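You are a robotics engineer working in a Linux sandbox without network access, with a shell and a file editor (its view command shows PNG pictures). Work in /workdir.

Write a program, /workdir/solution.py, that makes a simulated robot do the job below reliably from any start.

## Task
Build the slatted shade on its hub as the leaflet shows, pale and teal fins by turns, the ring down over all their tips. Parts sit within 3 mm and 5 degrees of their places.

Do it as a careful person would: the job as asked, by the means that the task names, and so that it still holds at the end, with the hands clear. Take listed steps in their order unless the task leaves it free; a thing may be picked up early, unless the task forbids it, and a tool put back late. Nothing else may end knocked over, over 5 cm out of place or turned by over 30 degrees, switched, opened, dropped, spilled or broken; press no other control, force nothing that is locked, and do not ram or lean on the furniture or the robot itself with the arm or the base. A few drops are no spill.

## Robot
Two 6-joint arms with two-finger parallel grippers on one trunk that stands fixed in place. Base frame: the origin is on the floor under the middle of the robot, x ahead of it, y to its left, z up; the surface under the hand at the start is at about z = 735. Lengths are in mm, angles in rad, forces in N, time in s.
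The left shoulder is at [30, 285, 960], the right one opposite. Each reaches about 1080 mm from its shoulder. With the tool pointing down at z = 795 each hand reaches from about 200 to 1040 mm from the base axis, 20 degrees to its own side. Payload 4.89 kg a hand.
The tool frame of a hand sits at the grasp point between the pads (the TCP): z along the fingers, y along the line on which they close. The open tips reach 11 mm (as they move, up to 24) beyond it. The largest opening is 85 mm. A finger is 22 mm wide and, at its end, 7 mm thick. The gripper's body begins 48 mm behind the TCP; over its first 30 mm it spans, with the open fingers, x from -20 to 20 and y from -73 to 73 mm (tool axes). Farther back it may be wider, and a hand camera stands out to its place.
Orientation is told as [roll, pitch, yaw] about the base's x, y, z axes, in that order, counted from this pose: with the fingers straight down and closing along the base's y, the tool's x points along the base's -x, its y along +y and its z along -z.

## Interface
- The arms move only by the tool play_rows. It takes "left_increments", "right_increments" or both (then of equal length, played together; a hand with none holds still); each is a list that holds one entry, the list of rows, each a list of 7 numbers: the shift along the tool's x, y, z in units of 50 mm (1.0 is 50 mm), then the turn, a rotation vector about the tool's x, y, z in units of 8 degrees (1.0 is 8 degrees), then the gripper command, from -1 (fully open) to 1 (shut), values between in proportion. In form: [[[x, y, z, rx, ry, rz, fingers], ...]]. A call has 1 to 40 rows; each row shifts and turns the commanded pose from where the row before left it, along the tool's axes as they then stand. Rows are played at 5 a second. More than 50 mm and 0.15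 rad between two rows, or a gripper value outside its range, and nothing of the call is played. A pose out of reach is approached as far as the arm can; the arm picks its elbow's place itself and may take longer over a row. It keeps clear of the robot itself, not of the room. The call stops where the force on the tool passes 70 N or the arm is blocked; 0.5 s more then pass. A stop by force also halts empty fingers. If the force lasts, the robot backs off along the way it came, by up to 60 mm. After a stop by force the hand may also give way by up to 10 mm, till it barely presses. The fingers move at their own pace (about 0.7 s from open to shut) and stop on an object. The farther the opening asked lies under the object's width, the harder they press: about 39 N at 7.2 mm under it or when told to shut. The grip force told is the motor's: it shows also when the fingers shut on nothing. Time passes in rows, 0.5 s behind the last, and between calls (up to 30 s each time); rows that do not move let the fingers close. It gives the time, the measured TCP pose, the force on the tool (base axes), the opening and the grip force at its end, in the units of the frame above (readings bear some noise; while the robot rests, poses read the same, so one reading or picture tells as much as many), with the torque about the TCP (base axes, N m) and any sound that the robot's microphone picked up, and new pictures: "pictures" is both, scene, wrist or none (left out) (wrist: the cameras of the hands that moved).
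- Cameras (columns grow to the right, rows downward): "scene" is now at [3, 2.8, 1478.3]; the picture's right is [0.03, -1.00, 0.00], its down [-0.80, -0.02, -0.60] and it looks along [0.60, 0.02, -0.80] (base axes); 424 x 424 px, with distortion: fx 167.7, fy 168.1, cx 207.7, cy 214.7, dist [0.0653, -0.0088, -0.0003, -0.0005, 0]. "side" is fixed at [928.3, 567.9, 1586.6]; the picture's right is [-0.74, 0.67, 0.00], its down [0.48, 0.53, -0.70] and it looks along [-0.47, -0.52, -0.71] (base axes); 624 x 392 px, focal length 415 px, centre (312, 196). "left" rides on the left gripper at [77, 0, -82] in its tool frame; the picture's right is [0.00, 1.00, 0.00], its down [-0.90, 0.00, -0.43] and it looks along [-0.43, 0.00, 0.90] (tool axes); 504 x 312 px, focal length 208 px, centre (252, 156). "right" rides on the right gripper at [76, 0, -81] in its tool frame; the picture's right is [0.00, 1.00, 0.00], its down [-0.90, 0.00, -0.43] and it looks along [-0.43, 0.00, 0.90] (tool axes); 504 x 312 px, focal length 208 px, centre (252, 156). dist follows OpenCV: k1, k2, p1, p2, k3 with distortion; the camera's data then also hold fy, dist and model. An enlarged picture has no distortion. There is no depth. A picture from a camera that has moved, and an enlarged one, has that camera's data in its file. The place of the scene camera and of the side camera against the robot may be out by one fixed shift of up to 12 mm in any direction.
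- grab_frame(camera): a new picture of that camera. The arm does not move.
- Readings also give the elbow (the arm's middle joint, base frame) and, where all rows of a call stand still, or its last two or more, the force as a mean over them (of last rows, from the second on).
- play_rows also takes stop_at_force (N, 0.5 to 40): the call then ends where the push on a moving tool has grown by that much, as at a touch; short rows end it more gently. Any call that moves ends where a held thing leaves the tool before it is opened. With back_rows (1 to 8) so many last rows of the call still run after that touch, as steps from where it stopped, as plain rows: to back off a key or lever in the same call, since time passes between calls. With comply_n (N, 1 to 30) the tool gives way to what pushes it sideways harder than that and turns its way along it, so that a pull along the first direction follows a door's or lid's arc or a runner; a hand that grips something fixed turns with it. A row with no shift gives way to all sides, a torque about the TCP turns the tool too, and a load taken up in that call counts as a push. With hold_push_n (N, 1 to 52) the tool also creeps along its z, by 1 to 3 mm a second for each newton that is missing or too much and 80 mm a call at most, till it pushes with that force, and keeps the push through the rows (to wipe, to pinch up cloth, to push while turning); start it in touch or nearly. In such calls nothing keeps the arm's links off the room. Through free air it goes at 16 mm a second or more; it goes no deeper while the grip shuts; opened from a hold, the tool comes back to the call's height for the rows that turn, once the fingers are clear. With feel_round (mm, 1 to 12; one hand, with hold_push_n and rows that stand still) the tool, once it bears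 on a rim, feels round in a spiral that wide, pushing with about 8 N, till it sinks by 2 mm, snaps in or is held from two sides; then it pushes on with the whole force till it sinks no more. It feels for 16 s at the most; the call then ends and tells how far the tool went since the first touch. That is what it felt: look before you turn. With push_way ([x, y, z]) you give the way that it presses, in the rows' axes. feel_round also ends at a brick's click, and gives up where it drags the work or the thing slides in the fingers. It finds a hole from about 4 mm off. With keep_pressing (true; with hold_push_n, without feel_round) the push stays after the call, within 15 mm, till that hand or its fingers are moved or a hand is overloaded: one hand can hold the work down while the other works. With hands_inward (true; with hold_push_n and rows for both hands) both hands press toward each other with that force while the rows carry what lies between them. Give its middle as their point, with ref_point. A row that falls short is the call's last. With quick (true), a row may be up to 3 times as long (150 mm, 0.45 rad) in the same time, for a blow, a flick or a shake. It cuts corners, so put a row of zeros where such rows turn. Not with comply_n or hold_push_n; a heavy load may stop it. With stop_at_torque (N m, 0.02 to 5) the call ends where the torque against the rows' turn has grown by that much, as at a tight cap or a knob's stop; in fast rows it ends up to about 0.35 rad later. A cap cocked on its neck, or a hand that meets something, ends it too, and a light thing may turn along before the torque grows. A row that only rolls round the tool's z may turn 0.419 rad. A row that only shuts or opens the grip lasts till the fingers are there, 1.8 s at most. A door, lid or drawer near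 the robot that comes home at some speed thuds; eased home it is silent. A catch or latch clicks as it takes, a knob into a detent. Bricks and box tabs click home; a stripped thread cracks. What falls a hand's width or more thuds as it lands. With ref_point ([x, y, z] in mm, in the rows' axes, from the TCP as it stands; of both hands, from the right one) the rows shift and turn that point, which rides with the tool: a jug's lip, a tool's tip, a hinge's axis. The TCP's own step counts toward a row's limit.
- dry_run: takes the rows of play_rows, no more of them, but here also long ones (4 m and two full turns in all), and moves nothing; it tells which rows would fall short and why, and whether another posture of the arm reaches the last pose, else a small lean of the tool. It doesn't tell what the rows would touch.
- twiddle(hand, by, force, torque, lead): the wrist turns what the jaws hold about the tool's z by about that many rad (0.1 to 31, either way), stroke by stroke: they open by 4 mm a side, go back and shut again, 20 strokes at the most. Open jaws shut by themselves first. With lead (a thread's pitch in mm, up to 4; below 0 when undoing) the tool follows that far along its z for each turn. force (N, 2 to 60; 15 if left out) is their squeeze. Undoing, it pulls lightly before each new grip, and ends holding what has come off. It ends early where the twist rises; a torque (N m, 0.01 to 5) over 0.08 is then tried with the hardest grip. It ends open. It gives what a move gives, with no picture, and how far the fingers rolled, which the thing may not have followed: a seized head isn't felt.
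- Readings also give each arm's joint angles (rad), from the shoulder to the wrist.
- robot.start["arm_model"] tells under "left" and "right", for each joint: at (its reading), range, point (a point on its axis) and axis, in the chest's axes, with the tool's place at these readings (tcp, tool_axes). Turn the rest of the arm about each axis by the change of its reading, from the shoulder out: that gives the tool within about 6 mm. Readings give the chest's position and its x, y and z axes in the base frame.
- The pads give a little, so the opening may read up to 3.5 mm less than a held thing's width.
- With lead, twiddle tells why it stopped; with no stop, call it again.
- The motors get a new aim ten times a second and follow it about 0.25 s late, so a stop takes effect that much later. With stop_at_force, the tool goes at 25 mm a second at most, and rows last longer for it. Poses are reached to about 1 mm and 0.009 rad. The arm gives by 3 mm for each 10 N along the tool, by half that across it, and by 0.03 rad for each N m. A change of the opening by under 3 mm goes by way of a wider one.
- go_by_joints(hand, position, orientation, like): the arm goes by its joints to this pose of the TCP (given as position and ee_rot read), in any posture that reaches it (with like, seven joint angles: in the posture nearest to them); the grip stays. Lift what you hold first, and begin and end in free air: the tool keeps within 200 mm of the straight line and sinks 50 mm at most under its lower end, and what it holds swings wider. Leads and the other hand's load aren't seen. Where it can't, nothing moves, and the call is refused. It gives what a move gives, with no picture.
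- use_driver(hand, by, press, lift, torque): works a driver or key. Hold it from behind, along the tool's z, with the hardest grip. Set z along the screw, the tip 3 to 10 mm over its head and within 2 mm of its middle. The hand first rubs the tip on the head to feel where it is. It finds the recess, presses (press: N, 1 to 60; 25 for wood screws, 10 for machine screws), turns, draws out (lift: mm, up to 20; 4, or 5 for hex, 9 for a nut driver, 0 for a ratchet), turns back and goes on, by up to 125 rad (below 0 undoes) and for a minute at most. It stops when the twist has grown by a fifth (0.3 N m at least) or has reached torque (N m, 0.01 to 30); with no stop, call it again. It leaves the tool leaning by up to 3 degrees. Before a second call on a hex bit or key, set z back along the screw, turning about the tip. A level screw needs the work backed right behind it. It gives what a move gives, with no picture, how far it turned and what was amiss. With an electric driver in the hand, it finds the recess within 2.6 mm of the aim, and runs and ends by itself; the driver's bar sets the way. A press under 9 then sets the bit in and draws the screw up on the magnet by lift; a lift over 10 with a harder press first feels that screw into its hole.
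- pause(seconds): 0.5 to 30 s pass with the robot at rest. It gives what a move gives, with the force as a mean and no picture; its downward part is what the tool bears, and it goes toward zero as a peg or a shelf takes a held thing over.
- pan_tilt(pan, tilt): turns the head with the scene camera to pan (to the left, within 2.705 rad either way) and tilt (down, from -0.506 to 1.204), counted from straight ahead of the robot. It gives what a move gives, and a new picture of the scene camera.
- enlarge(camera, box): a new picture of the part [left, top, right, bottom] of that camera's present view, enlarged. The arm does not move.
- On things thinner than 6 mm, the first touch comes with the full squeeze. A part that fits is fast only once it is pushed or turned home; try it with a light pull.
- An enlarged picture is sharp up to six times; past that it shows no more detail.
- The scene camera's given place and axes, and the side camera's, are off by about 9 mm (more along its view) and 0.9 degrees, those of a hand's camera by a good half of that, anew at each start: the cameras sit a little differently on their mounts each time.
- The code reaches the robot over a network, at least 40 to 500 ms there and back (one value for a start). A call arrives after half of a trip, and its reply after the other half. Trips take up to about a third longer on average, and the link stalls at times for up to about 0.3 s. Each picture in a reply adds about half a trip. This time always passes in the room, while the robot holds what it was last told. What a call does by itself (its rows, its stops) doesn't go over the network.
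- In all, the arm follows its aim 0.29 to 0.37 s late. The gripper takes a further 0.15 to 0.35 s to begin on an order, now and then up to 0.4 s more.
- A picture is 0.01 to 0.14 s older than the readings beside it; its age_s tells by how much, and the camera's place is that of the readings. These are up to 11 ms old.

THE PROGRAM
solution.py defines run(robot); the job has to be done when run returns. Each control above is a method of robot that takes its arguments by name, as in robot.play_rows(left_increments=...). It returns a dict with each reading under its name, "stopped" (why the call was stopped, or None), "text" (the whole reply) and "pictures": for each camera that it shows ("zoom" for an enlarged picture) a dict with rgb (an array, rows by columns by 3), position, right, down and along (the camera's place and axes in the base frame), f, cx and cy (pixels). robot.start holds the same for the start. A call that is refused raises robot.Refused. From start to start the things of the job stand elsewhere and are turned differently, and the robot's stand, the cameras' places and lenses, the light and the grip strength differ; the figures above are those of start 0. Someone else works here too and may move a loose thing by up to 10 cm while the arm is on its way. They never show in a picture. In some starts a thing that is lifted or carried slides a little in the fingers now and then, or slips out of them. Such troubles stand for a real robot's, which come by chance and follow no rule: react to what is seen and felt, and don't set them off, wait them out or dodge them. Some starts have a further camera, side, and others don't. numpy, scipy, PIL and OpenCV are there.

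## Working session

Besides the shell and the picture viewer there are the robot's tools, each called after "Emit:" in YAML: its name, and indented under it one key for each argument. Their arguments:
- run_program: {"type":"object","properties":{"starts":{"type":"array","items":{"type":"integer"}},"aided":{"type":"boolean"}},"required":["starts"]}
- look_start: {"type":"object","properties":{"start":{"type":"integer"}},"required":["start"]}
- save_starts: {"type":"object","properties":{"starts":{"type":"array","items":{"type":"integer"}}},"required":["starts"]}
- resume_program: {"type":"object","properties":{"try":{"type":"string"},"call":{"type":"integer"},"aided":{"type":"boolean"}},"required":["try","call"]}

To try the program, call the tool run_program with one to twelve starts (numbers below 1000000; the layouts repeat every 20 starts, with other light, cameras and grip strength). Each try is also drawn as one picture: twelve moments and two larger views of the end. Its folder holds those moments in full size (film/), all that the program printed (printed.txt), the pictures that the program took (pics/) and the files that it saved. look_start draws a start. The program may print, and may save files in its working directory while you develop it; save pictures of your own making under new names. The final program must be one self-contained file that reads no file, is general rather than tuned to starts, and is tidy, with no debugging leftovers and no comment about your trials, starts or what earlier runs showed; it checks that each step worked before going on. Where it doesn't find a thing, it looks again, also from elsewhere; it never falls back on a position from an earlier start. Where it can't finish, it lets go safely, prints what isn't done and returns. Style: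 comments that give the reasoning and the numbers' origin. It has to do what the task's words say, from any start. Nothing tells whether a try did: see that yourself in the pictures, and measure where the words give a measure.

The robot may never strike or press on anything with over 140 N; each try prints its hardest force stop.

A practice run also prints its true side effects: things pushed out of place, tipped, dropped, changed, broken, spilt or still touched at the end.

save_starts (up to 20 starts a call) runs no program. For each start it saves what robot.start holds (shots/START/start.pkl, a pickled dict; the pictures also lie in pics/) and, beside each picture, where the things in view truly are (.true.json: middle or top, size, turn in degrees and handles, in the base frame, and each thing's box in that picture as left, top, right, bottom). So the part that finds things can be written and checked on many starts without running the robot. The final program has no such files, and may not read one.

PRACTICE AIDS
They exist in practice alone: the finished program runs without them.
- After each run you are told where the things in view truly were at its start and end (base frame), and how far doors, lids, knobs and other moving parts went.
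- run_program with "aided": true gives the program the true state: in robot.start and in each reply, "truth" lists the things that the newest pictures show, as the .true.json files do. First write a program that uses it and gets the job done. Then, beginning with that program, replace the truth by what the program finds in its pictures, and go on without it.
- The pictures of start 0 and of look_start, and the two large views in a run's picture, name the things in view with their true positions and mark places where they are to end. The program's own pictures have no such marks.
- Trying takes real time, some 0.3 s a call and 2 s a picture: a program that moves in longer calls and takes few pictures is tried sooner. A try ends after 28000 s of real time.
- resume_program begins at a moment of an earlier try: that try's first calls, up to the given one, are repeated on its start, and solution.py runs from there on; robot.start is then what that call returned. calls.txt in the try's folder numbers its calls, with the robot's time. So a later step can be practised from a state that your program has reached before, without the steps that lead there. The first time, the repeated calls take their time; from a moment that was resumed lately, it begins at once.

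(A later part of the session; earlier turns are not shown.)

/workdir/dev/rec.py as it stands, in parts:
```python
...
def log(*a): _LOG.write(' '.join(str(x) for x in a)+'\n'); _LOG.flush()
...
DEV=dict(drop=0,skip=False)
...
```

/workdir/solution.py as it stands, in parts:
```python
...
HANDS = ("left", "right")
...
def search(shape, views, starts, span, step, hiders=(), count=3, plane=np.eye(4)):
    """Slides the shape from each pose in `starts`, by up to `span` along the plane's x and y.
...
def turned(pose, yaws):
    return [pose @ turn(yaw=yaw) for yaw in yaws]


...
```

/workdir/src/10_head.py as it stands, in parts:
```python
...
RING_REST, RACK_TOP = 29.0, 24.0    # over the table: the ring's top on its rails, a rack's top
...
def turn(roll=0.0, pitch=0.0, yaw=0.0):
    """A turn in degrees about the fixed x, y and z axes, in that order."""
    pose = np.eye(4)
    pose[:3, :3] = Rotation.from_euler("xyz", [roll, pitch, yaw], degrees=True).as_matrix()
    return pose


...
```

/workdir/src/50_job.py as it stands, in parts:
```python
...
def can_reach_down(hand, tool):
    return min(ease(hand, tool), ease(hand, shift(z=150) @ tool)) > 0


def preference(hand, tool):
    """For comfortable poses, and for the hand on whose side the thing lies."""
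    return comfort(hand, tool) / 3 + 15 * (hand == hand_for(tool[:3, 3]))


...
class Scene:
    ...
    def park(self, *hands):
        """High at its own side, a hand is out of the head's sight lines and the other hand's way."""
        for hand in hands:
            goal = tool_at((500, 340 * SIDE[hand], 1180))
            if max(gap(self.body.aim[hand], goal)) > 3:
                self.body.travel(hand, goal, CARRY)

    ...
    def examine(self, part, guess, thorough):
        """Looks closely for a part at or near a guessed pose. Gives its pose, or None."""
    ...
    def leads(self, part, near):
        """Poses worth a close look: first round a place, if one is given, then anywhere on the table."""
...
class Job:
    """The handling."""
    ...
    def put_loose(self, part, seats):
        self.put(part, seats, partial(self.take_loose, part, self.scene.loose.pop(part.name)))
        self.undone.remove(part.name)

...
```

```bash
cd /workdir; cat src/40_robot.py; sed -n 1,250p src/50_job.py
```

```text
# ---------------------------------------------------------------- arms and cameras

def posture(hand, tool):
    """The arm's heading, the wrist's roll (both in degrees) and the forearm's end from the shoulder.

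    Sizes from the arm's model: the shoulder turns about (60, 420) at a height of 960, the wrist
    lies 242 behind the TCP and 133.5 inside the arm's plane, and its last link is 100 long.
    """
    x, y, z = carry(tool, (0, 0, -242)) - (60, 420 * SIDE[hand], 960)
    heading = np.arctan2(y, x) + SIDE[hand] * np.arcsin(min(133.5 / np.hypot(x, y), 1))
    ahead = np.array([np.cos(heading), np.sin(heading), 0])
    link = unit(np.cross(tool[:3, 2], np.cross((0, 0, 1), ahead)))
    roll = np.arctan2(link @ tool[:3, 1], -link @ tool[:3, 0])
    return np.degrees(heading), np.degrees(roll), ahead * (ahead @ (x, y, 0)) + (0, 0, z) - 100 * link


def ease(hand, tool):
    """How far the arm stays from its limits, in mm and up to 60; a degree of roll counts as 3.

    Upper arm and forearm span 817 and the wrist rolls 175 degrees each way. The right forearm
    has the room's wall beside it, and both have the table and what stands on it below them.
    """
    _, roll, end = posture(hand, tool)
    sideways = (100 if hand == "right" else 250) - SIDE[hand] * end[1]
    return min(805 - np.linalg.norm(end), 3 * (170 - abs(roll)), sideways, end[2] + 20, 60)


def comfort(hand, tool):
    """Ease, and at equal ease the pose that needs the least turning."""
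    return ease(hand, tool) - 0.1 * gap(tool, shift(*tool[:3, 3]) @ DOWN)[1]


class Body:
    """The robot's hands and cameras, with what it last read and was last told."""

    def __init__(self, robot):
        self.robot, self.reply = robot, robot.start
        self.aim = {hand: self.tool(hand) for hand in HANDS}
        self.asked = {hand: OPEN for hand in HANDS}
        self.load = {hand: 0.0 for hand in HANDS}       # the width of what a hand is carrying
        self.lens = {name: robot.start["pictures"][name] for name in HANDS + ("scene",)}
        self.mount = {hand: inv(self.tool(hand)) @ camera_pose(self.lens[hand]) for hand in HANDS}
        self.fix = {name: np.eye(4) for name in self.lens}

    def tool(self, hand):
        roll, pitch, yaw = np.degrees(self.reply[hand + "_ee_rot"])
        return tool_at(self.reply[hand + "_position"], yaw, pitch, roll)

    def opening(self, hand):
        return self.reply[hand + "_width"]

    def force(self, hand):
        return np.array(self.reply[hand + "_contact_force"])

    def emptied(self):
        return any(self.opening(hand) < width / 2 for hand, width in self.load.items() if width)

    def angles(self, hand, pose):
        """Roll, pitch and yaw, the yaw counted so that the wrist never winds past its stop."""
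        roll, pitch, yaw = Rotation.from_matrix((pose @ DOWN)[:3, :3]).as_euler("xyz", degrees=True)
        heading, wrist, _ = posture(hand, pose)
        return np.array([roll, pitch, heading - wrist + wrap(yaw - heading + wrist)])

    def rows(self, hand, goals, step):
        """Rows from the present aim through the goals: at most `step` mm and 7 degrees each."""
        rows, here = [], self.aim[hand]
        for goal in goals:
            a, b = (np.r_[pose[:3, 3], self.angles(hand, pose)] for pose in (here, goal))
            count = np.ceil(max(np.linalg.norm(b[:3] - a[:3]) / step, np.abs(b[3:] - a[3:]).sum() / 7, 1))
            for x, y, z, roll, pitch, yaw in np.linspace(a, b, int(count) + 1)[1:]:
                there = tool_at((x, y, z), yaw, pitch, roll)
                six = untwist(inv(here) @ there)
                rows.append([*(six[:3] / 50), *(np.degrees(six[3:]) / 8), 1 - 2 * self.asked[hand] / OPEN])
                here = there
        return [[float(value) for value in row] for row in rows]

    def play(self, hand, *goals, step=40.0, rest=1, **options):
        """Moves through the goals and rests for some rows; gives why it stopped, or None."""
        rows = self.rows(hand, goals + goals[-1:] * rest, step)
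        for first in range(0, len(rows), 40):
            self.reply = self.robot.play_rows(**{hand + "_increments": [rows[first:first + 40]]}, **options)
            if self.reply["stopped"] or self.emptied():
                break
        # Rows count on from the last aim, not from the reached pose, unless the call broke off.
        distance, angle = gap(self.tool(hand), goals[-1])
        on_aim = not self.reply["stopped"] and distance < 4 and angle < 2
        self.aim[hand] = goals[-1] if on_aim else self.tool(hand)
        left_the_tool = "left the tool" in (self.reply["stopped"] or "")
        if any(self.load.values()) and (left_the_tool or self.emptied()):
            raise Slipped
        if left_the_tool:       # late word of a slip that the opening had already shown
            return self.play(hand, *goals, step=step, rest=rest, **options)
        return self.reply["stopped"]

    def move(self, hand, *goals, step=40.0, within=4.0):
        """A move through free air, which has to arrive within so many mm and half as many degrees."""
        for _ in range(2):
            stopped = self.play(hand, *goals, step=step, rest=2)
            if stopped:
                raise Trouble(f"the {hand} hand was stopped: {stopped}")
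            distance, angle = gap(self.tool(hand), goals[-1])
            if distance < within and angle < within / 2:
                return
            goals = goals[-1:]
        raise Trouble(f"the {hand} hand fell {distance:.0f} mm short")

    def travel(self, hand, goal, height, within=4.0):
        """Up to `height` if lower, across, and down to the goal."""
        here = self.aim[hand]
        up, over = (shift(z=max(0, height - pose[2, 3])) @ pose for pose in (here, goal))
        self.move(hand, up, over, goal, within=within)

    def settle(self, hand, goal, point=(0, 0, 0), within=0.4):
        """Creeps till a point that rides with the tool is right in x and y.

        The arm lands up to 1 mm and half a degree beside its aim, but reads true.
        """
        for _ in range(6):
            error = carry(goal, point) - carry(self.tool(hand), point)
            if np.abs(error[:2]).max() < within:
                break
            self.play(hand, shift(*(0.8 * error[:2])) @ self.aim[hand], rest=0)

    def fingers(self, hand, opening):
        self.asked[hand] = opening
        self.play(hand, self.aim[hand], rest=1)

    def watching(self, hand, target, distance, yaw=0.0, pitch=0.0, roll=0.0, aside=0.0):
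        """The tool pose at which the hand's camera has the target that far ahead and aside.

        If the arm cannot get there, the pose swings about the target, toward the robot.
        """
        home = np.degrees(np.arctan2(200 * SIDE[hand] - target[1], -target[0]))
        for swing in range(0, 45, 4):
            tool = lean(swing, home) @ tool_at((0, 0, 0), yaw, pitch, roll)
            spot = carry(tool @ self.mount[hand] @ self.fix[hand], (aside, 0, distance))
            tool = shift(*(target - spot)) @ tool
            if ease(hand, tool) > 0:
                break
        return tool

    def look(self, camera, target, radius):
        """An enlarged view of a ball of that radius round the target.

        A hand's camera is placed by the tool's reading, not by the picture's own data, so
        that what it sees and where the hand goes are counted in the very same frame.
        """
        lens = self.lens[camera]
        pose = self.tool(camera) @ self.mount[camera] if camera in HANDS else camera_pose(lens)
        local = carry(inv(pose @ self.fix[camera]), target)
        size = np.array(lens["rgb"].shape[1::-1])
        spot = lens["f"] * local[:2] / local[2] + (lens["cx"], lens["cy"])
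        high = 2 * radius * lens["f"] * np.linalg.norm(local) / local[2] ** 2
        half = size / 2 * np.clip(high / size[1], 1 / 6, 1)
        spot = np.clip(spot, half, size - half)
        corners = [int(round(value)) for value in (*(spot - half), *(spot + half))]
        picture = self.robot.enlarge(camera=camera, box=corners)["pictures"]["zoom"]
        pieces = [p for hand in HANDS for p in gripper_pieces(self.tool(hand), self.opening(hand))]
        return View(picture, pose, self.fix[camera], pieces)

    def face_table(self):
        """The head looks ahead and down at the middle of the arms' reach."""
        self.reply = self.robot.pan_tilt(pan=0.0, tilt=0.9)
        self.lens["scene"] = self.reply["pictures"]["scene"]


# ---------------------------------------------------------------- the job

# Shares of an outline that lie on edges. Chance gives about 0.25, a near miss up to 0.4.
LIKELY, SURE, CRISP = 0.45, 0.55, 0.7
OVER = 960.0        # TCP height at which empty fingers clear the standing fins by 40 mm
CARRY = 1060.0      # the same for the foot of a held fin
HOVER = 180.0       # so high over its seat, a fin's foot clears the others' tips by 30 mm
UPRIGHT = turn(roll=90)     # a plane whose x and y are the base's x and z
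# Distance, yaw, pitch, roll and offset aside: turns tell the camera's place from the hub's, leans
# and distances tell its angle from its place, and offsets tell its twist from the hub's.
CALIBRATION_STANCES = ((320, 0, 25, 0, 0), (300, 0, 15, 0, 110), (290, 80, 5, 0, 0), (240, 80, 25, 0, 0),
                       (300, 0, -12, 0, 0), (300, 0, 15, 0, -110), (290, -80, 5, 0, 0), (380, -80, 15, 0, 0))
# Where to try a part after each measuring: at first just where it should fit, later round that too.
NUDGES = (((0, 0), (0, 0)),) * 3 + (((0, 0), (0, 1), (0, -1), (1, 0), (-1, 0)),) * 4


def other(hand):
    return HANDS[1 - HANDS.index(hand)]


def hand_for(place):
    return "left" if place[1] > 0 else "right"


def can_reach_down(hand, tool):
    return min(ease(hand, tool), ease(hand, shift(z=150) @ tool)) > 0


def preference(hand, tool):
    """For comfortable poses, and for the hand on whose side the thing lies."""
    return comfort(hand, tool) / 3 + 15 * (hand == hand_for(tool[:3, 3]))


def in_rack(index):
    return shift(y=(index - 1.5) * RACK_PITCH)


def in_hub(slot):
    return turn(yaw=45 * slot) @ shift(x=HUB_SLOT[0])


class Scene:
    """What stands where, and the looking that finds it out."""

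    def __init__(self, body):
        self.body = body
        self.table = TABLE
        self.hub = None
        self.loose = {}                             # name of the liner or ring: its pose on the table
        self.racks = {}                             # hand: pose of its rack
        self.stock = {hand: {} for hand in HANDS}   # hand: {place in the rack: colour}
        self.railed = HANDS                         # the hands whose boards may bear the ring's rails
        self.liner_on = False
        self.slots = set()                          # those of the hub that hold a fin

    # ------------------------------------------------------------ the known things' shapes

    def hiders(self, but_rack=None):
        """The pieces of the tall things."""
        fins = [self.hub @ in_hub(slot) for slot in self.slots]
        fins += [self.racks[hand] @ in_rack(i) for hand in self.racks if hand != but_rack
                 for i in self.stock[hand]]
        pieces = [piece for pose in fins for piece in placed(STANDING_FIN, pose)]
        liner = self.hub if self.liner_on else self.loose.get("liner")
        return pieces + ([] if liner is None else placed(LINER, liner))

    def ground(self):
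        pieces = self.hiders() + ([] if self.hub is None else placed(Hub, self.hub))
        for hand, rack in self.racks.items():
            pieces += [carry(rack, piece) for piece in board_pieces(hand in self.railed)]
        return Ground(self.table, pieces + (placed(RING, self.loose["ring"]) if "ring" in self.loose else []))

    def bare_hub(self):
        return Hub([slot for slot in range(8) if slot not in self.slots])

    def shade(self):
        return Group([(self.bare_hub(), np.eye(4))] + [(STANDING_FIN, in_hub(slot)) for slot in self.slots]
                     + [(LINER, np.eye(4))] * self.liner_on)

    def rack_shape(self, hand):
        return Group([(STANDING_FIN, in_rack(i)) for i in self.stock[hand] or range(4)])

    # ------------------------------------------------------------ ways of looking

    def park(self, *hands):
        """High at its own side, a hand is out of the head's sight lines and the other hand's way."""
        for hand in hands:
            goal = tool_at((500, 340 * SIDE[hand], 1180))
            if max(gap(self.body.aim[hand], goal)) > 3:
                self.body.travel(hand, goal, CARRY)

    def go_to_see(self, hand, target, distance, *stance):
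        """Takes the open hand to a stance, farther off if it would come near something."""
        body, ground = self.body, self.ground()
        for farther in range(0, 200, 20):
            goal = body.watching(hand, target, distance + farther, *stance)
            if ground.room(hand_pieces(goal, OPEN)) > 20:
                break
        body.asked[hand] = OPEN
        body.travel(hand, goal, OVER, within=60)        # a view is good from wherever it is taken

    def view_from(self, hand, target, distance, radius, *stance):
        self.go_to_see(hand, target, distance, *stance)
        return self.body.look(hand, target, radius)

    def guesses(self, shape, starts, sides, freedom, hiders):
        """Rough poses of a shape anywhere on these sides of the table (0: its middle).

        The head looks first; if those poses prove wrong, a hand looks from high up.
        """
        for yaw in (None, 0, 60):
            found = []
            for side in sides:
                self.park(*HANDS)
                middle = np.array([640, 270 * side, self.table])
                if yaw is None:
                    view = self.body.look("scene", middle + (0, 0, 40), 320)
                else:
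                    view = self.view_from(hand_for(middle), middle, 560, 400, yaw * SIDE[hand_for(middle)], 15)
                there = [shift(*middle) @ start for start in starts]
                found += [fit(shape, [view], pose, freedom, hiders=hiders)
                          for pose in search(shape, [view], there, (300, 280), 3.5, hiders, 5)]
            found.sort(key=lambda entry: -entry[1])
            log('guesses',type(shape).__name__,[(p[:3,3].round(),round(yaw_of(p)),round(s,2)) for p,s in found[:4]])
            for pose, _ in found[:2]:
                self.park(*HANDS)
                yield pose

    # ------------------------------------------------------------ hub and calibration

    def calibrate(self, hand, hub):
        """Finds the hand camera's true place on the gripper, and the hub; None if the views disagree.

        Only the true place makes the hub stand still as the hand turns and leans over it.
        """
        body, shape, matches = self.body, Hub(), []
        body.fix[hand] = np.eye(4)
        values = np.zeros(10)       # the camera's six, then the hub's shift and turn

        def unpack(v):
            return twist(v[:6]), shift(*v[6:9]) @ hub @ turn(yaw=v[9])

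        def errors(v):
            fix, pose = unpack(v)
            pixels = np.concatenate([m.errors(pose, m.view.given @ fix) for m in matches]) / 0.5
            expected = (6, 6, 10, 0.01, 0.01, 0.01, 50, 50, 2, 20)      # the errors as told
            return np.r_[np.sign(pixels) * np.sqrt(np.log1p(pixels ** 2)), v / expected]

        for distance, *stance in CALIBRATION_STANCES:
            pose = unpack(values)[1]
            view = self.view_from(hand, pose[:3, 3], distance, 95 if matches else 130, *stance)
            starts = turned(pose, [0] if matches else np.arange(-20, 25, 5))
            seen, share = find(shape, [view], starts, (30, 30) if matches else (60, 60), 2, FREE)
            if share < SURE:
                log('cal fail',hand,seen[:3,3],share)
                return None
            matches.append(Match(view, shape, seen, view.nearest([]), 1.5))
            if len(matches) == 1:
                hub = shift(*seen[:2, 3], self.table + HUB_THICK) @ turn(yaw=yaw_of(seen))
            values = least_squares(errors, values, x_scale="jac").x
            body.fix[hand] = unpack(values)[0]
        fix, pose = unpack(values)
        worst = max(np.median(np.abs(m.errors(pose, m.view.given @ fix))) * m.mm for m in matches)
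        log('calibrated',hand,values[:3],np.degrees(values[3:6]),pose[:3,3],round(yaw_of(pose),2),'worst',round(worst,2))
        return pose if worst < 0.5 else None        # a hub that was moved between views shows here

    def find_hub(self):
        starts = turned(shift(z=HUB_THICK), np.arange(0, 45, 5))
        for hand in HANDS:
            known = [] if self.hub is None else [self.hub]
            for guess in itertools.chain(known, self.guesses(Hub(), starts, [0], FLAT, [])):
                hub = self.calibrate(hand, guess)
                if hub is not None:
                    break
            else:
                raise Trouble("the hub was not found")
            self.hub, self.table = hub, hub[2, 3] - HUB_THICK
            self.park(hand)
        # The head camera's given place is off too; its guesses improve once it agrees on the hub.
        view = self.body.look("scene", self.hub[:3, 3], 160)
        seen, share = find(Hub(), [view], [self.hub], (50, 50), 2, FLAT)
        if share > SURE:
            self.body.fix["scene"] = inv(view.given) @ shift(*(self.hub - seen)[:3, 3]) @ view.pose

    def check_hub(self, hand, held_pieces=()):
        """Measures the hub anew from where the hand is; False if it had left its place."""
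        body = self.body
        view = body.look(hand, self.hub[:3, 3], 105)
        if len(self.slots) < 8:     # empty slots and the rim are crisp: a true fit scores near 1
            pose, share = fit(self.bare_hub(), [view], self.hub, FLAT, hiders=self.hiders() + list(held_pieces))
        else:                       # the fins hide much of each other: it scores about 0.6
            pose, share = fit(self.shade(), [view], self.hub, FLAT)
        log('hub',hand,pose[:3,3],round(yaw_of(pose),2),round(share,2))
        if share > (CRISP if len(self.slots) < 8 else LIKELY):
            self.hub = pose
            return True
        for yaw in (0, 60, -60):
            body.travel(hand, body.watching(hand, self.hub[:3, 3], 440, yaw, 10), CARRY)
            view = body.look(hand, self.hub[:3, 3], 260)
            starts = turned(self.hub, np.arange(-180, 180, 5) if self.slots else np.arange(-20, 25, 5))
            pose, share = find(self.shade(), [view], starts, (130, 130), 3, FLAT, count=8)
            log('HUB MOVED',pose[:3,3],round(yaw_of(pose),2),round(share,2))
            if share > LIKELY:
                self.hub = pose
                return False
        raise Trouble("the hub is no longer to be found")

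    # ------------------------------------------------------------ racks

    def look_at_rack(self, hand, guess, span):
        """A slanting view from the near inner corner shows each fin's face. Gives it if the rack is there."""
        middle = carry(guess, (10, 0, 60))
        view = self.view_from(hand, middle, 340, 140 + span[1] / 2, yaw_of(guess) + 40 * SIDE[hand], 0)
        pose, share = find(self.rack_shape(hand), [view], turned(guess, (-4, -2, 0, 2, 4)), span, 1.5, FLAT,
                           self.hiders(but_rack=hand), count=3)
        log('rack',hand,pose[:3,3],round(yaw_of(pose),2),round(share,2))
        if share < SURE:
            return None
        self.racks[hand] = pose
        return view

    def find_rack(self, hand):
        starts = turned(shift(z=RACK_TOP), np.arange(-24, 25, 4))
        for guess in self.guesses(self.rack_shape(hand), starts, [SIDE[hand]], FLAT, self.hiders(but_rack=hand)):
            view = self.look_at_rack(hand, guess, (25, 25 + RACK_PITCH))    # the guess may be one fin out
            if view:
                return view
        return None

    def take_stock(self, hand):
        """Under any light, teal has less red than blue and pale wood more."""
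        view = self.find_rack(hand)
        if view is None:
            raise Trouble(f"the {hand} rack of fins was not found")
        neck = [(np.mean(fin_sides(s)), 0, s * FIN_HIGH) for s in np.linspace(0.6, 0.95, 12)]
        for i in range(4):
            pixels = view.project(carry(self.racks[hand] @ in_rack(i), neck))
            red, _, blue = np.median(view.colour(pixels[None])[0], axis=0)
            self.stock[hand][i] = "teal" if red < 0.85 * blue else "pale"
        log('stock',hand,self.stock[hand])

    def fin_in_rack(self, hand, index):
        """Where a fin should stand now. If the rack shows nowhere else either, its fins may just lean."""
        if not self.look_at_rack(hand, self.racks[hand], (6, 6)):
            log('RACK MOVED')
            self.find_rack(hand)
        return self.racks[hand] @ in_rack(index)

    # ------------------------------------------------------------ loose parts, however they lie
```

```bash
cd /workdir; sed -n 251,500p src/50_job.py
```

```text
    def views_round(self, target, radius):
        """Looks at a ball of that radius from three sides, so that no fin is edge-on to them all."""
        hand = hand_for(target)
        self.park(other(hand))
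        return [self.view_from(hand, target, 200 + radius, radius, yaw * SIDE[hand], pitch)
                for yaw, pitch in ((105, 0), (0, -5), (-105, 0))]

    def supported(self, part, found):
        """Those of the sightings that are neither sunk into the table nor afloat."""
        ground, kept = self.ground(), []
        for seen in found:
            pieces = placed(part.shape, seen.pose)
            if np.vstack(pieces)[:, 2].min() > self.table - 5 and ground.room(pieces) < 10:
                kept.append(seen)
        return kept

    def examine(self, part, guess, thorough):
        """Looks closely for a part at or near a guessed pose. Gives its pose, or None."""
        middle, hiders = carry(guess, part.middle), self.hiders()
        views = self.views_round(middle, 115)
        log('examine',part.name,middle,'call',REC.n); REC.note('examine',part,guess)
        place = np.r_[middle[:2], max(np.vstack(placed(part.shape, guess))[:, 2].min(), self.table)]
        nearby = (sightings(part, views, lies, place, 50, hiders) for lies in part.lies[:3 if thorough else 1])
        for found in itertools.chain([[refine(part, views, guess, hiders)]], nearby):
            for seen in self.supported(part, found)[:1]:
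                log('   seen',carry(seen.pose,part.middle),round(tilt_of(seen.pose)),round(seen.share,2),round(seen.score,2))
                if seen.share > LIKELY and seen.score > 0.27:       # wrong poses score under 0.2
                    return seen.pose
        return None

    def leads(self, part, near):
        """Poses worth a close look: first round a place, if one is given, then anywhere on the table."""
        if near is not None:        # a fallen part topples and skids by up to 200 mm
            place = np.r_[near[:2], self.table + BOARD_THICK]
            views = self.views_round(place + (0, 0, 20), 250)
            log('wide',part.name,place,'call',REC.n); REC.note('wide',part,shift(*place))
            for lies in part.lies[:2]:
                for seen in self.supported(part, sightings(part, views, lies, place, 200, self.hiders()))[:3]:
                    log('   sighting',carry(seen.pose,part.middle).round(),round(tilt_of(seen.pose)),round(seen.share,2),round(seen.score,2))
                    yield seen.pose
            if DEV.get('short'): return # log(
        starts = [shift(z=BOARD_THICK) @ pose for pose in part.lies[0]]
        yield from self.guesses(part.shape, starts, [1, -1], RESTING, self.hiders())

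    def seek(self, part, near=None, likely=()):
        """Finds a loose part, however it lies."""
        self.loose.pop(part.name, None)
        tries = itertools.chain(zip(likely, itertools.repeat(True)), zip(self.leads(part, near), itertools.repeat(False)))
        for guess, thorough in tries:
            pose = self.examine(part, guess, thorough)
            if pose is not None:
                return pose
        raise Trouble(f"the {part.name} was not found")


class Job:
    """The handling."""

    def __init__(self, robot):
        self.body = Body(robot)
        self.scene = Scene(self.body)
        self.fin, self.liner, self.ring = fin_part(), liner_part(), ring_part()
        self.taken_from = None      # the pose of the last part before it was taken
        self.undone = ["liner"] + ["pale fin"] * 4 + ["teal fin"] * 4 + ["ring"]

    # ------------------------------------------------------------ choosing a grip

    def best_seat(self, hand, held, seats):
        """Of a part's equal seats on the hub, the one that the arm reaches best, and the tool over it."""
        tools = [(seat, shift(z=HOVER) @ self.scene.hub @ seat @ inv(held)) for seat in seats]
        return max(tools, key=lambda entry: comfort(hand, entry[1]))

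    def seat_ease(self, hand, held, seats):
        return ease(hand, self.best_seat(hand, held, seats)[1])

    def meetings(self, part, hand, held, passes, seats):
        """Ways for the other hand to take the part over by a better grip: rating, part's pose, twin, grip.

        The two hands lean toward each other alike, beside the shade and away from the wall.
        """
        taker, giving, found = other(hand), inv(held), []
        place = shift(*self.station("left", 170)[:2, 3], CARRY - 40)
        for twin, grip in itertools.product(part.twins, [g for g in part.grips if g.passes == passes - 1]):
            taking, a = twin @ grip.pose, giving[:3, 2]
            b = taking[:3, 2]
            if abs(a @ b) > 0.7:
                continue
            down, across = unit(a + b), unit(b - a) * SIDE[hand]
            axes = np.c_[giving[:3, :3], taking[:3, :3], across]
            if apart(hand_pieces(giving, 60), hand_pieces(taking, grip.width + 26), axes) < 5:
                continue
            level = np.eye(4)
            level[:3, :3] = np.cross(down, across), across, -down
            if grip.passes:     # a thin fin is safest taken by its faces, and 35 mm from its foot
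                onward = 60 - grip.width - abs(carry(grip.pose, (0, 0, 15))[2] - 35) / 2
            else:
                onward = self.seat_ease(taker, inv(grip.pose), seats)
            for swing in (0, -25, 25):
                pose = place @ turn(yaw=swing) @ level @ shift(*-np.array(part.middle))
                rating = min(comfort(hand, pose @ giving), comfort(taker, pose @ taking), onward)
                found.append((rating - abs(swing) / 5, pose, twin, grip))
        return [entry for entry in found if entry[0] > 0]

    def grips_with_room(self, part, pose, ground):
        """The ways to grip a part as it lies: merit, hand, tool pose, part's pose, grip, opening."""
        options = []
        for twin, grip in itertools.product(part.twins, part.grips):
            tool = pose @ twin @ grip.pose
            slant = 180 - tilt_of(tool)
            if grip.passes == 1 and DEV.get('two'): continue # log(
            for margin in (16, 8) if slant < 55 else ():
                # The tips swing forward as they close, so the open and the closed hand both need room.
                def room(back):
                    there = tool @ shift(z=-back)
                    return ground.room(hand_pieces(there, grip.width + margin) + hand_pieces(there, grip.width))
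                back = max(0.4 - room(0), 0) / -tool[2, 2]
                if back < grip.spare and min(room(back), room(45)) > 0:
                    there = tool @ shift(z=-back)
                    merit = margin - 100 * grip.passes - slant / 2 - 15 * back / grip.spare
                    merit -= np.linalg.norm(carry(grip.pose, (0, 0, 15)) - part.middle) / 3
                    options += [(merit + preference(hand, there), hand, there, pose @ twin, grip, grip.width + margin)
                                for hand in HANDS if can_reach_down(hand, there)]
                    break
        return sorted(options, key=lambda entry: -entry[0])

    def plan_grip(self, part, pose, seats):
        """The best of those grips from which the part can get onto the hub, or None.

        If only the wrong hand would end up with it, the part changes hands once more.
        """
        options = self.grips_with_room(part, pose, self.scene.ground())
        able = [hand for hand in HANDS
                if any(self.seat_ease(hand, inv(grip.pose), seats) > 0 for grip in part.grips if not grip.passes)]
        for extra, (_, hand, tool, frame, grip, opening) in itertools.product((0, 1), options):
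            held, passes = inv(tool) @ frame, grip.passes + extra
            if passes:
                last = other(hand) if passes % 2 else hand
                leads_on = last in able and self.meetings(part, hand, held, passes, seats)
            else:
                leads_on = self.seat_ease(hand, held, seats) > 0
            if leads_on:
                log('plan',hand,tool[:3,3],self.body.angles(hand,tool),'passes',passes,'extra',extra,'w',round(grip.width,1),round(opening,1),'back',round(gap(tool,frame@grip.pose)[0],1))
                return hand, tool, frame, grip._replace(passes=passes), opening
        return None

    def plan_drag(self, pose):
        """How shut finger tips can draw a fin to where most grips have room: hand, tool pose, shift."""
        ground, options = self.scene.ground(), []
        snug = min(ground.room(placed(FREE_FIN, pose)), 0) - 2      # it slides down a step, never up
        nearest = min(rack[0, 3] for rack in self.scene.racks.values()) - 20    # the table ends soon after
        for heading, length in itertools.product(range(0, 360, 30), (35, 70)):
            path = [shift(*carry(turn(yaw=heading), (way, 0, 0))) for way in np.linspace(0, length, 6)]
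            if (carry(path[-1] @ pose, self.fin.middle)[0] < nearest and path[-1][0, 3] < 0
                    or min(ground.room(placed(FREE_FIN, step @ pose)) for step in path) < snug):
                continue
            # Tips that press on a face which falls away ahead of them slide off it.
            downhill = max(np.sign(pose[2, 1]) * pose[:3, 1] @ unit(path[-1][:3, 3]), 0)
            gain = 10 * np.sqrt(len(self.grips_with_room(self.fin, path[-1] @ pose, ground))) - 300 * downhill
            for share, aside, spin in itertools.product(np.arange(0.1, 1, 0.2), (0, -70, 70), range(0, 360, 90)):
                # The hand leans ahead, so that the tips trail, or aside, away from tall things.
                spot = carry(pose, (np.mean(fin_sides(share)), 0, share * FIN_HIGH)) + (0, 0, 9)
                tool = lean(30, heading + aside) @ turn(yaw=heading + aside + spin) @ DOWN
                tool = shift(*spot) @ tool @ shift(z=-tip_reach(0))
                if all(ground.room(hand_pieces(step @ tool, 0)) > 2 for step in path[::-1]):
                    merit = gain - length / 5 - abs(aside) / 10 - 20 * abs(share - 0.5)
                    options += [(merit + preference(hand, tool), hand, tool, path[-1])
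                                for hand in HANDS if can_reach_down(hand, tool)]
        if not options:
            raise Trouble("the fin lies where the fingers have no room")
        log('drags',len(options),round(max(o[0] for o in options)))
        return max(options, key=lambda entry: entry[0])[1:]

    # ------------------------------------------------------------ taking

    def close_on(self, hand, tool, width):
        """From behind the tool pose: goes there gently and shuts. True if it holds that width."""
        body = self.body
        start, opening = body.aim[hand], body.asked[hand]
        touched = body.play(hand, tool, step=5, stop_at_force=5)
        log('   at grip',(body.tool(hand)-tool)[:3,3],touched is not None)
        if not touched or gap(body.tool(hand), tool)[0] < 4:
            if touched:
                body.move(hand, body.aim[hand] @ shift(z=-2), step=5)
            else:
                body.settle(hand, tool, within=0.8)
            body.fingers(hand, 0)
            log('gripped',body.opening(hand),body.reply[hand+'_gripper_force'],body.force(hand),'t',body.reply['time'],'call',REC.n)
            if abs(body.opening(hand) - width) < 3.5:
                body.load[hand] = width
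                return True
            body.fingers(hand, opening)
        log('TAKE failed')
        body.move(hand, start, step=15)
        return False

    def pick(self, part, pose, hand, tool, width, opening, trust):
        """Takes a part, unless a last look shows it gone. `trust` skips that look."""
        body, scene = self.body, self.scene
        scene.park(other(hand))
        body.asked[hand] = opening
        body.travel(hand, tool @ shift(z=-66), OVER)     # the tips are still over a standing fin's
        if not trust:
            view = body.look(hand, carry(pose, part.middle), 85)
            if not stands_at(STANDING_FIN if part is self.fin else part.shape, view, pose, []):
                return False
        self.taken_from = pose
        return self.close_on(hand, tool, width)

    def lift(self, hand, away):
        """Straight up till a tab is out of its slot, then on up and by `away` to the side."""
        up = shift(z=22) @ self.body.aim[hand]
        self.body.move(hand, up, step=8)
        self.body.move(hand, shift(*away, 70) @ up, step=25)

    def drag_clear(self, pose):
        """Draws a fallen fin out from between things. Gives the pose where it should lie then."""
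        body = self.body
        hand, tool, way = self.plan_drag(pose)
        self.scene.park(other(hand))
        body.asked[hand] = 0.0
        body.travel(hand, tool @ shift(z=-25), OVER)
        body.play(hand, tool, shift(z=-15) @ tool, step=2.5, stop_at_force=4)
        start = body.aim[hand]
        body.play(hand, *[start] * 5, way @ start, step=3, hold_push_n=5, stop_at_force=12)
        log('DRAG',hand,(start-tool)[:3,3],way[:3,3],(body.tool(hand)-start)[:3,3],body.force(hand),body.angles(hand,tool))
        body.play(hand, body.aim[hand] @ shift(z=-40), step=10, rest=3)
        body.aim[hand] = body.tool(hand)        # holding the push has moved the arm's own aim
        return way @ pose

    def take_from_rack(self, hand, index, seats):
        """Takes a fin. Gives the hand that holds it and its pose in that tool."""
        scene, grip, last = self.scene, self.fin.grips[0], None
        for _ in range(4):
            pose = scene.fin_in_rack(hand, index)
            trust = last is not None and gap(pose, last)[0] < 2
            taken = self.pick(self.fin, pose, hand, pose @ grip.pose, grip.width, 26, trust)
            if taken or trust:
                break
            last = pose
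        del scene.stock[hand][index]
        if not taken:       # the rack is where it was, so the fin leans or has fallen
            return self.take_loose(self.fin, scene.seek(self.fin, pose[:3, 3], [pose]), seats)
        self.lift(hand, 100 * pose[:2, 0])      # toward the belly, away from the table's edge
        return hand, inv(grip.pose)

    def take_loose(self, part, pose, seats):
        """Takes a part that lies at the pose, and passes it on if that grip will not do for the hub."""
        last = None
        for _ in range(7):
            plan, middle = self.plan_grip(part, pose, seats), carry(pose, part.middle)
```

```bash
cd /workdir; sed -n 501,760p src/50_job.py; cat dev/rec.py
```

```text
            if plan is None:
                if part is not self.fin:
                    break
                pose = self.scene.seek(part, middle, [self.drag_clear(pose)])
                continue
            hand, tool, frame, grip, opening = plan
            trust = last is not None and np.linalg.norm(middle - last) < 2
            if self.pick(part, pose, hand, tool, grip.width, opening, trust):
                outward = (middle - self.scene.hub[:3, 3])[:2]      # out from under the bellies
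                self.lift(hand, 35 * unit(outward) * (20 < np.linalg.norm(outward) < 180))
                held = inv(tool) @ frame
                for passes in range(grip.passes, 0, -1):
                    hand, held = self.hand_over(part, hand, held, passes, seats)
                return hand, held
            pose, last = self.scene.seek(part, middle, [pose]), middle
        raise Trouble(f"the {part.name} could not be taken")

    def hand_over(self, part, hand, held, passes, seats):
        body, taker = self.body, other(hand)
        for _ in range(3):
            held = self.inspect(part, hand, held, PINCHED_NARROWLY)
            meetings = self.meetings(part, hand, held, passes, seats)
            if not meetings:
                break
            _, pose, twin, grip = max(meetings, key=lambda entry: entry[0])
            log('meet',_,body.angles(hand,pose@inv(held)),body.angles(taker,pose@twin@grip.pose))
            body.travel(hand, pose @ inv(held), CARRY)
            tool = body.tool(hand) @ held @ twin @ grip.pose
            body.asked[taker] = grip.width + 26
            body.travel(taker, tool @ shift(z=-80), CARRY + 40)
            if self.close_on(taker, tool, grip.width):
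                body.load[hand] = 0.0
                body.fingers(hand, min(body.opening(hand) + 24, OPEN))
                body.move(hand, body.aim[hand] @ shift(z=-100), step=20)
                self.scene.park(hand)
                return taker, inv(grip.pose)
            self.scene.park(taker)
        raise Trouble(f"the {part.name} could not be passed from hand to hand")

    # ------------------------------------------------------------ setting down

    def station(self, hand, aside):
        """Where a part is held to be looked at: beside the shade, and well in from the table's edge."""
        x, y = self.scene.hub[:2, 3]
        return tool_at((max(x + 20, self.scene.racks[hand][0, 3] + 140), y + aside * SIDE[hand], CARRY))

    def in_hand(self, part, hand, held, view, freedom):
        """The held part's pose in the tool as a view shows it, and its share. It may have slid and turned."""
        tool, shape = self.body.tool(hand), Group([(part.shape, held)])
        starts = [tool @ turn(pitch=pitch) for pitch in np.arange(-24, 25, 3)]
        pose, share = find(shape, [view], starts, (30, 36), 1.3, freedom, plane=tool @ UPRIGHT, count=2)
        log('in hand',hand,untwist(inv(tool)@pose)*(1,1,1,57.3,57.3,57.3),round(share,2),'w',self.body.opening(hand))
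        return inv(tool) @ pose @ held, share

    def inspect(self, part, hand, held, freedom):
        """The other hand looks at the held part from the side. Gives the part's pose in the tool."""
        body, watcher = self.body, other(hand)
        body.travel(hand, self.station(hand, 170), CARRY)
        middle = carry(body.tool(hand) @ held, part.middle)
        fits = []
        for yaw, pitch in ((90, -50), (65, -35), (115, -35)):
            view = self.scene.view_from(watcher, middle, 320, 105, yaw * SIDE[hand], pitch)
            fits.append(self.in_hand(part, hand, held, view, freedom))
            if fits[-1][1] > CRISP:
                break
        self.scene.park(watcher)
        seen, share = max(fits, key=lambda entry: entry[1])
        if share < SURE:
            raise Trouble(f"the held {part.name} was not recognised")
        return seen

    def hover(self, part, hand, held, seats):
        """Brings the measured part over its seat, on a hub that was measured just before.

        Gives the part's pose in the tool and that of its seat.
        """
        body, scene = self.body, self.scene
        for _ in range(4):
            if part is self.ring:
                # The ring blocks its own hand's view of the hub, but that hand sees the ring well.
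                body.travel(hand, self.station(hand, 280), CARRY)
                scene.go_to_see(other(hand), carry(scene.hub, (0, 0, 70)), 300, 0, 22)
                still = scene.check_hub(other(hand))
                scene.park(other(hand))
            else:
                held = self.inspect(part, hand, held, PINCHED)
            seat = self.best_seat(hand, held, seats)[0]
            rise = 60 if part is self.ring else HOVER       # the ring's seat is itself among the tips
            body.travel(hand, shift(z=rise) @ scene.hub @ seat @ inv(held), OVER)
            if part is self.ring:
                view = body.look(hand, (body.tool(hand) @ held)[:3, 3], 80)
                seen, share = self.in_hand(part, hand, held, view, FREE)
                still, held = (still, seen) if share > SURE else (False, held)
            else:
                still = scene.check_hub(hand, placed(part.shape, body.tool(hand) @ held))
            if still:
                return held, scene.hub @ seat
        raise Trouble(f"the {part.name} could not be lined up with the hub")

    def lower(self, part, hand, held, place, nudges):
        """Lowers the held part onto its place; True once it bears well below the rim of its joint.

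        It may bear early then, for a part slides down in the fingers, never up. Where it
        lands on the rim instead, it is lifted and tried again.
        """
        body = self.body
        goal, hovering = place @ inv(held), body.aim[hand]
        over = shift(z=part.lead + 4) @ goal
        if (hovering - over)[2, 3] > 60:
            body.move(hand, shift(z=35) @ over, step=20)
        early = body.play(hand, over, step=5, stop_at_force=4)
        log('LOWER early',(body.tool(hand)-goal)[:3,3]) if early else None
        for nudge in () if early else nudges:
            body.settle(hand, shift(*place[:3, :2] @ nudge) @ over, carry(held, part.nose))
            start = body.aim[hand]
            bore = body.play(hand, shift(z=goal[2, 3] - 6 - body.tool(hand)[2, 3]) @ start,
                             step=2.5, rest=2, stop_at_force=part.press)
            log('  down',carry(body.tool(hand)@held,part.nose)-carry(place,part.nose),round(gap(body.tool(hand),goal)[1],2),'F',body.force(hand),'t',body.reply['time'])
            if (body.tool(hand) - goal)[2, 3] < part.lead - 3.5 and (bore or body.force(hand)[2] > 3):
                return True
            log('LOWER miss')
            body.move(hand, start, step=5)
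        body.move(hand, shift(z=25) @ body.aim[hand], step=8)
        body.move(hand, shift(z=(hovering - body.aim[hand])[2, 3]) @ body.aim[hand])
        return False

    def set_down(self, part, hand, held, seats):
        """Sets the held part on the hub, lets go and gives the place."""
        body = self.body
        for nudges in NUDGES:
            held, place = self.hover(part, hand, held, seats)
            if self.lower(part, hand, held, place, nudges):
                opening, body.load[hand] = body.load[hand] + 15, 0.0
                body.fingers(hand, opening)
                body.move(hand, shift(z=65) @ body.aim[hand], step=15)
                return place
        raise Trouble(f"the {part.name} would not go onto the hub")

    def shows_seated(self, part, hand, place):
        """Whether a slanting look from one side or the other shows the part on its place."""
        scene = self.scene
        yaw = self.body.angles(hand, self.body.aim[hand])[2]
        shape = STANDING_FIN if part is self.fin else part.shape
        for swing in (-55, -110):
            view = scene.view_from(hand, carry(place, part.middle), 290, 85, yaw + swing * np.copysign(1, yaw), 0)
            if stands_at(shape, view, place, [] if part is self.ring else scene.hiders()):
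                return True
        return False

    # ------------------------------------------------------------ the steps

    def let_go(self):
        """Opens both hands and draws them back along their fingers."""
        body = self.body
        body.load = {hand: 0.0 for hand in HANDS}
        for hand in HANDS:
            if body.asked[hand] < OPEN:
                body.fingers(hand, min(body.opening(hand) + 15, OPEN))
                body.move(hand, body.aim[hand] @ shift(z=-60), step=15)
        self.scene.park(*HANDS)

    def give_up(self):
        """Sets what is held down on the outer side of the hand's own board, and clears the hands."""
        for hand in HANDS:
            if self.body.load[hand]:
                x, y, z = carry(self.scene.racks[hand], (150, 100 * SIDE[hand], 15))
                with suppress(Slipped):
                    self.body.travel(hand, tool_at((x, y, CARRY)), CARRY, within=60)
                    self.body.play(hand, tool_at((x, y, z)), step=5, stop_at_force=5)
        self.let_go()

    def put(self, part, seats, take):
        """Takes a part and seats it. If it gets away, it is sought and taken from where it lies."""
        body, scene = self.body, self.scene
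        for _ in range(6):
            try:
                hand, held = take(seats)
                place = self.set_down(part, hand, held, seats)
                if self.shows_seated(part, hand, place):
                    return
                near = place[:3, 3]
            except Slipped:
                near = next(body.tool(hand)[:3, 3] for hand in HANDS if body.load[hand])
                log('SLIPPED',near,'t',body.reply['time'],'call',REC.n)
                body.reply = body.robot.pause(seconds=3)    # till it has come to rest
                self.let_go()
            seat = scene.hub @ seats[0]
            likely = [pose for pose in (seat, self.taken_from) if np.linalg.norm((near - pose[:3, 3])[:2]) < 80]
            pose = scene.seek(part, near, likely)
            astray = np.linalg.norm(carry(pose, part.middle) - carry(seat, part.middle))
            if astray < 2 and min(tilt_of(pose @ twin) for twin in part.twins) < 2.5:
                return
            take = partial(self.take_loose, part, pose)
        raise Trouble(f"the {part.name} keeps getting away")

    def put_loose(self, part, seats):
        self.put(part, seats, partial(self.take_loose, part, self.scene.loose.pop(part.name)))
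        self.undone.remove(part.name)

    def put_fins(self, colour, slots):
        scene, grip = self.scene, self.fin.grips[0]

        def advantage(hand, slot):
            """Each hand takes the slots that it reaches best compared with the other hand."""
            tool = self.best_seat(hand, inv(grip.pose), [in_hub(slot)])[1]
            return comfort(hand, tool) - comfort(other(hand), tool)

        for hand in HANDS:
            for index in [i for i, c in scene.stock[hand].items() if c == colour]:
                slot = max((s for s in slots if s not in scene.slots), key=lambda s: advantage(hand, s))
                log('== fin',hand,index,colour,slot,round(wrap(yaw_of(scene.hub) + 45 * slot)),round(self.seat_ease(hand, inv(grip.pose), [in_hub(slot)])),'call',REC.n)
                scene.park(other(hand))
                self.put(self.fin, [in_hub(slot)], partial(self.take_from_rack, hand, index))
                scene.slots.add(slot)
                self.undone.remove(f"{colour} fin")

    def build(self):
        scene = self.scene
        scene.park(*HANDS)
        self.body.face_table()
        scene.find_hub()
        for hand in HANDS:
            scene.take_stock(hand)
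        for part in (self.ring, self.liner):
            scene.loose[part.name] = scene.seek(part)
        scene.railed = [hand_for(scene.loose["ring"][:3, 3])]
        self.steps()

    def steps(self):
        scene = self.scene
        log('== liner call',REC.n)
        if "liner" in self.undone:
            self.put_loose(self.liner, turned(np.eye(4), range(0, 360, 15)))
        scene.liner_on = True
        self.put_fins("pale", (0, 2, 4, 6))
        self.put_fins("teal", (1, 3, 5, 7))
        log('== ring call',REC.n)
        self.put_loose(self.ring, turned(shift(z=FIN_HIGH + RING_THICK), range(0, 360, 45)))
        scene.park(*HANDS)


def run(robot):
    job = Job(robot)
    try:
        job.build()
        print("The shade is built.")
    except (Trouble, robot.Refused) as trouble:
        print(f"Stopped: {trouble}. Not done: {', '.join(job.undone) or 'clearing the hands'}.")
        with suppress(Trouble, robot.Refused):
            job.give_up()


# ---- dev harness: records all replies, injects drops
import pickle as _pk, time as _tm, traceback as _tb, copy as _cp
_LOG=open('log.txt','w')
def log(*a): _LOG.write(' '.join(str(x) for x in a)+'\n'); _LOG.flush()
np.set_printoptions(suppress=True,precision=2,linewidth=200,legacy='1.25')
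DEV=dict(drop=0,skip=False)
#CONFIG
class _Rec:
    def __init__(s,r):
        s._r=r; s.start=r.start; s.Refused=r.Refused; s._f=open('rec.pkl','wb'); _pk.dump(r.start,s._f); s.n=0
        s.fuse=None; s.rng=np.random.default_rng(int(abs(sum(r.start['left_position']))*10)+DEV.get('seed',0)); s.truth=None
    def note(s,kind,part,pose):
        _pk.dump(dict(_state(JOB),part=part.name,pose=pose,truth=s.truth),open('%s_%04d.pkl'%(kind,s.n),'wb'))
        if s.truth: log('      truth',[(t['name'],t['centre'],t['yaw'],t['tilt']) for t in s.truth if part.name in t['name'] and 'board' not in t['name'] and (part.name!='fin' or t['tilt']>3)])
    def __getattr__(s,name):
        def call(**k):
            if name=='play_rows' and s.fuse is not None:
                for h in HANDS:
                    if JOB.body.load[h] and h+'_increments' in k:
                        rows=k[h+'_increments'][0]; moving=sum(any(abs(v)>1e-6 for v in r[:6]) for r in rows)
                        if s.fuse<moving:
                            s.fuse=min(s.fuse,32); del rows[s.fuse+4:]
                            rows+=[[0.]*6+[1.] for _ in range(s.fuse+8-len(rows))]
                            for r in rows[s.fuse:s.fuse+4]: r[6]=max(-1,1-2*(JOB.body.load[h]+8)/OPEN)
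                            log('INJECT drop in row',s.fuse,'of',len(rows),'from',JOB.body.tool(h)[:3,3]); s.fuse=None
                        else: s.fuse-=moving
            out=getattr(s._r,name)(**k); s.n+=1; _pk.dump((name,k,out),s._f); s._f.flush()
            if out.get('truth'): s.truth=out['truth']
            if out.get('stopped') and 'as much as was asked' not in out['stopped']: log('   [%d] stopped: %s'%(s.n,out['stopped']))
            for l in out['text'].split('\n'):
                if 'heard' in l: log('   [%d] %s'%(s.n,l))
            return out
        return call
def _state(job):
    return _cp.deepcopy(dict(call=REC.n,scene={k:v for k,v in vars(job.scene).items() if k!='body'},undone=job.undone,body={k:v for k,v in vars(job.body).items() if k not in('robot','reply')}))
_put=Job.put
def _put2(self,part,seats,take):
    _pk.dump(_state(self),open('state_%04d.pkl'%REC.n,'wb'))
    if DEV.get('p_two'): DEV['two']=part.name=='fin' and REC.rng.random()<DEV['p_two']; log('two',DEV['two'])
    if REC.rng.random()<DEV.get('drop_'+part.name,DEV['drop']): REC.fuse=int(REC.rng.integers(4,DEV.get('late',60)))
    try: _put(self,part,seats,take)
    except Trouble as e:
        if not DEV['skip']: raise
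        log('SKIP',e); self.let_go()
    REC.fuse=None
Job.put=_put2
def run(robot):
    global REC,JOB
    REC=_Rec(robot); t=_tm.time()
    try:
        if 'state' in DEV:
            import base64
            st=_pk.loads(base64.b64decode(DEV['state'])); REC.n=st['call']
            body=Body.__new__(Body); vars(body).update(st['body']); body.robot=REC; body.reply=robot.start
            JOB=Job.__new__(Job); JOB.body=body; JOB.scene=Scene(body); vars(JOB.scene).update(st['scene']); JOB.undone=st['undone']; JOB.taken_from=None
            JOB.fin,JOB.liner,JOB.ring=fin_part(),liner_part(),ring_part()
            if 'left_position' not in body.reply: body.reply=REC.pause(seconds=0.5)
            exec(DEV.get('do','JOB.steps()'))
        else:
            JOB=Job(REC)
            if 'steps' in DEV: JOB.steps=lambda: exec(DEV['steps'],globals())
            JOB.build()
        print('DONE')
    except Trouble as e:
        log(_tb.format_exc()); print('TROUBLE',e)
        try: JOB.give_up()
        except Exception: log(_tb.format_exc())
    except Exception: log(_tb.format_exc()); print('EXC')
    log('real time',_tm.time()-t,'cpu',_tm.process_time())
```

```bash
cd /workdir; cp -r src old/src_023
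python3 - <<'E'
import re
p='src/50_job.py'; s=open(p).read()
s=s.replace('''        tries = itertools.chain(zip(likely, itertools.repeat(True)), zip(self.leads(part, near), itertools.repeat(False)))
        for guess, thorough in tries:
            pose = self.examine(part, guess, thorough)
            if pose is not None:
                return pose
''','''        for guesses, thorough in ((likely, True), (self.leads(part, near), False)):
            for guess in guesses:
                pose = self.examine(part, guess, thorough)
                if pose is not None:
                    return pose
''')
s=s.replace('''    def build(self):
        scene = self.scene
        scene.park(*HANDS)
''','''    def survey(self):
        """Finds every part before any is touched, so that the hands know what to keep clear of."""
        scene = self.scene
        scene.park(*HANDS)
''')
s=s.replace('''        self.steps()

    def steps(self):
        scene = self.scene
        log('== liner call',REC.n)
        if "liner" in self.undone:
            self.put_loose(self.liner, turned(np.eye(4), range(0, 360, 15)))
''','''
    def build(self):
        scene = self.scene
        log('== liner call',REC.n)
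        self.put_loose(self.liner, turned(np.eye(4), range(0, 360, 15)))
''')
s=s.replace('''    try:
        job.build()
''','''    try:
        job.survey()
        job.build()
''')
open(p,'w').write(s)
p='dev/rec.py'; s=open(p).read()
s=s.replace("Job.put=_put2\n","Job.put=_put2\n_pl=Job.put_loose\nJob.put_loose=lambda self,part,seats: _pl(self,part,seats) if part.name in self.undone else None\n")
s=s.replace("'JOB.steps()'","'JOB.build()'")
s=s.replace("""            if 'steps' in DEV: JOB.steps=lambda: exec(DEV['steps'],globals())
            JOB.build()""","""            JOB.survey()
            exec(DEV.get('steps','JOB.build()'),globals())""")
open(p,'w').write(s)
E
cat > mkfinal.py <<'E'
import glob,py_compile,re,ast,sys
src=''.join(open(f).read() for f in sorted(glob.glob('/workdir/src/[0-9]*.py')))
lines=[l for l in src.split('\n') if not l.strip().startswith('log(') and not l.rstrip().endswith('# log(')]
out='\n'.join(lines).rstrip()+'\n'
assert not re.search(r'\bDEV\b|\bREC\b|[^.]\blog\(',out)
dst=sys.argv[1] if len(sys.argv)>1 else '/workdir/solution.py'
open(dst,'w').write(out); py_compile.compile(dst,doraise=True)
tree=ast.parse(out)
defined=set(); used=[]
for n in ast.walk(tree):
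    if isinstance(n,(ast.FunctionDef,ast.ClassDef)): defined.add(n.name)
    elif isinstance(n,ast.Name): (defined.add(n.id) if isinstance(n.ctx,ast.Store) else used.append(n.id))
    elif isinstance(n,ast.Attribute): (defined.add(n.attr) if isinstance(n.ctx,ast.Store) else used.append(n.attr))
    elif isinstance(n,ast.alias): defined.add(n.asname or n.name)
    elif isinstance(n,ast.arg): defined.add(n.arg)
import builtins
print('unused',sorted(defined-set(used)))
names={n.id for n in ast.walk(tree) if isinstance(n,ast.Name)}
print('undefined',sorted(names-defined-set(dir(builtins))))
print('long',[(i+1,len(l)) for i,l in enumerate(out.split('\n')) if len(l)>115], len(lines))
E
python3 mkfinal.py
```

```text
unused ['RING_REST', '_', '__init__', 'run']
undefined ['trouble']
long [(385, 117), (1185, 118)] 1552
```

```bash
cd /workdir; sed -n '385p;1185p' solution.py; grep -n RING_REST -r src dev/rec.py
```

```text
                grips += [grip._replace(pose=there @ turn(roll=slant, yaw=upright) @ grip.pose) for grip in by_edges]
                    options += [(merit + preference(hand, there), hand, there, pose @ twin, grip, grip.width + margin)
src/10_head.py:29:RING_REST, RACK_TOP = 29.0, 24.0    # over the table: the ring's top on its rails, a rack's top
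```

```bash
cd /workdir; python3 - <<'E'
p='src/10_head.py'; s=open(p).read()
s=s.replace('''RING_REST, RACK_TOP = 29.0, 24.0    # over the table: the ring's top on its rails, a rack's top
RACK_PITCH = 64.0
''','''RACK_TOP, RACK_PITCH = 24.0, 64.0   # a rack's top over the table, and from fin to fin
''')
open(p,'w').write(s)
p='src/25_parts.py'; s=open(p).read()
s=s.replace('''                grips += [grip._replace(pose=there @ turn(roll=slant, yaw=upright) @ grip.pose) for grip in by_edges]
''','''                leaning = there @ turn(roll=slant, yaw=upright)
                grips += [grip._replace(pose=leaning @ grip.pose) for grip in by_edges]
''')
open(p,'w').write(s)
p='src/50_job.py'; s=open(p).read()
s=s.replace('''                    options += [(merit + preference(hand, there), hand, there, pose @ twin, grip, grip.width + margin)
                                for hand in HANDS if can_reach_down(hand, there)]
''','''                    way = there, pose @ twin, grip, grip.width + margin
                    options += [(merit + preference(hand, there), hand, *way)
                                for hand in HANDS if can_reach_down(hand, there)]
''')
open(p,'w').write(s)
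E
python3 mkfinal.py; cp solution.py old/final_a.py
```

```text
unused ['_', '__init__', 'run']
undefined ['trouble']
long [] 1553
```

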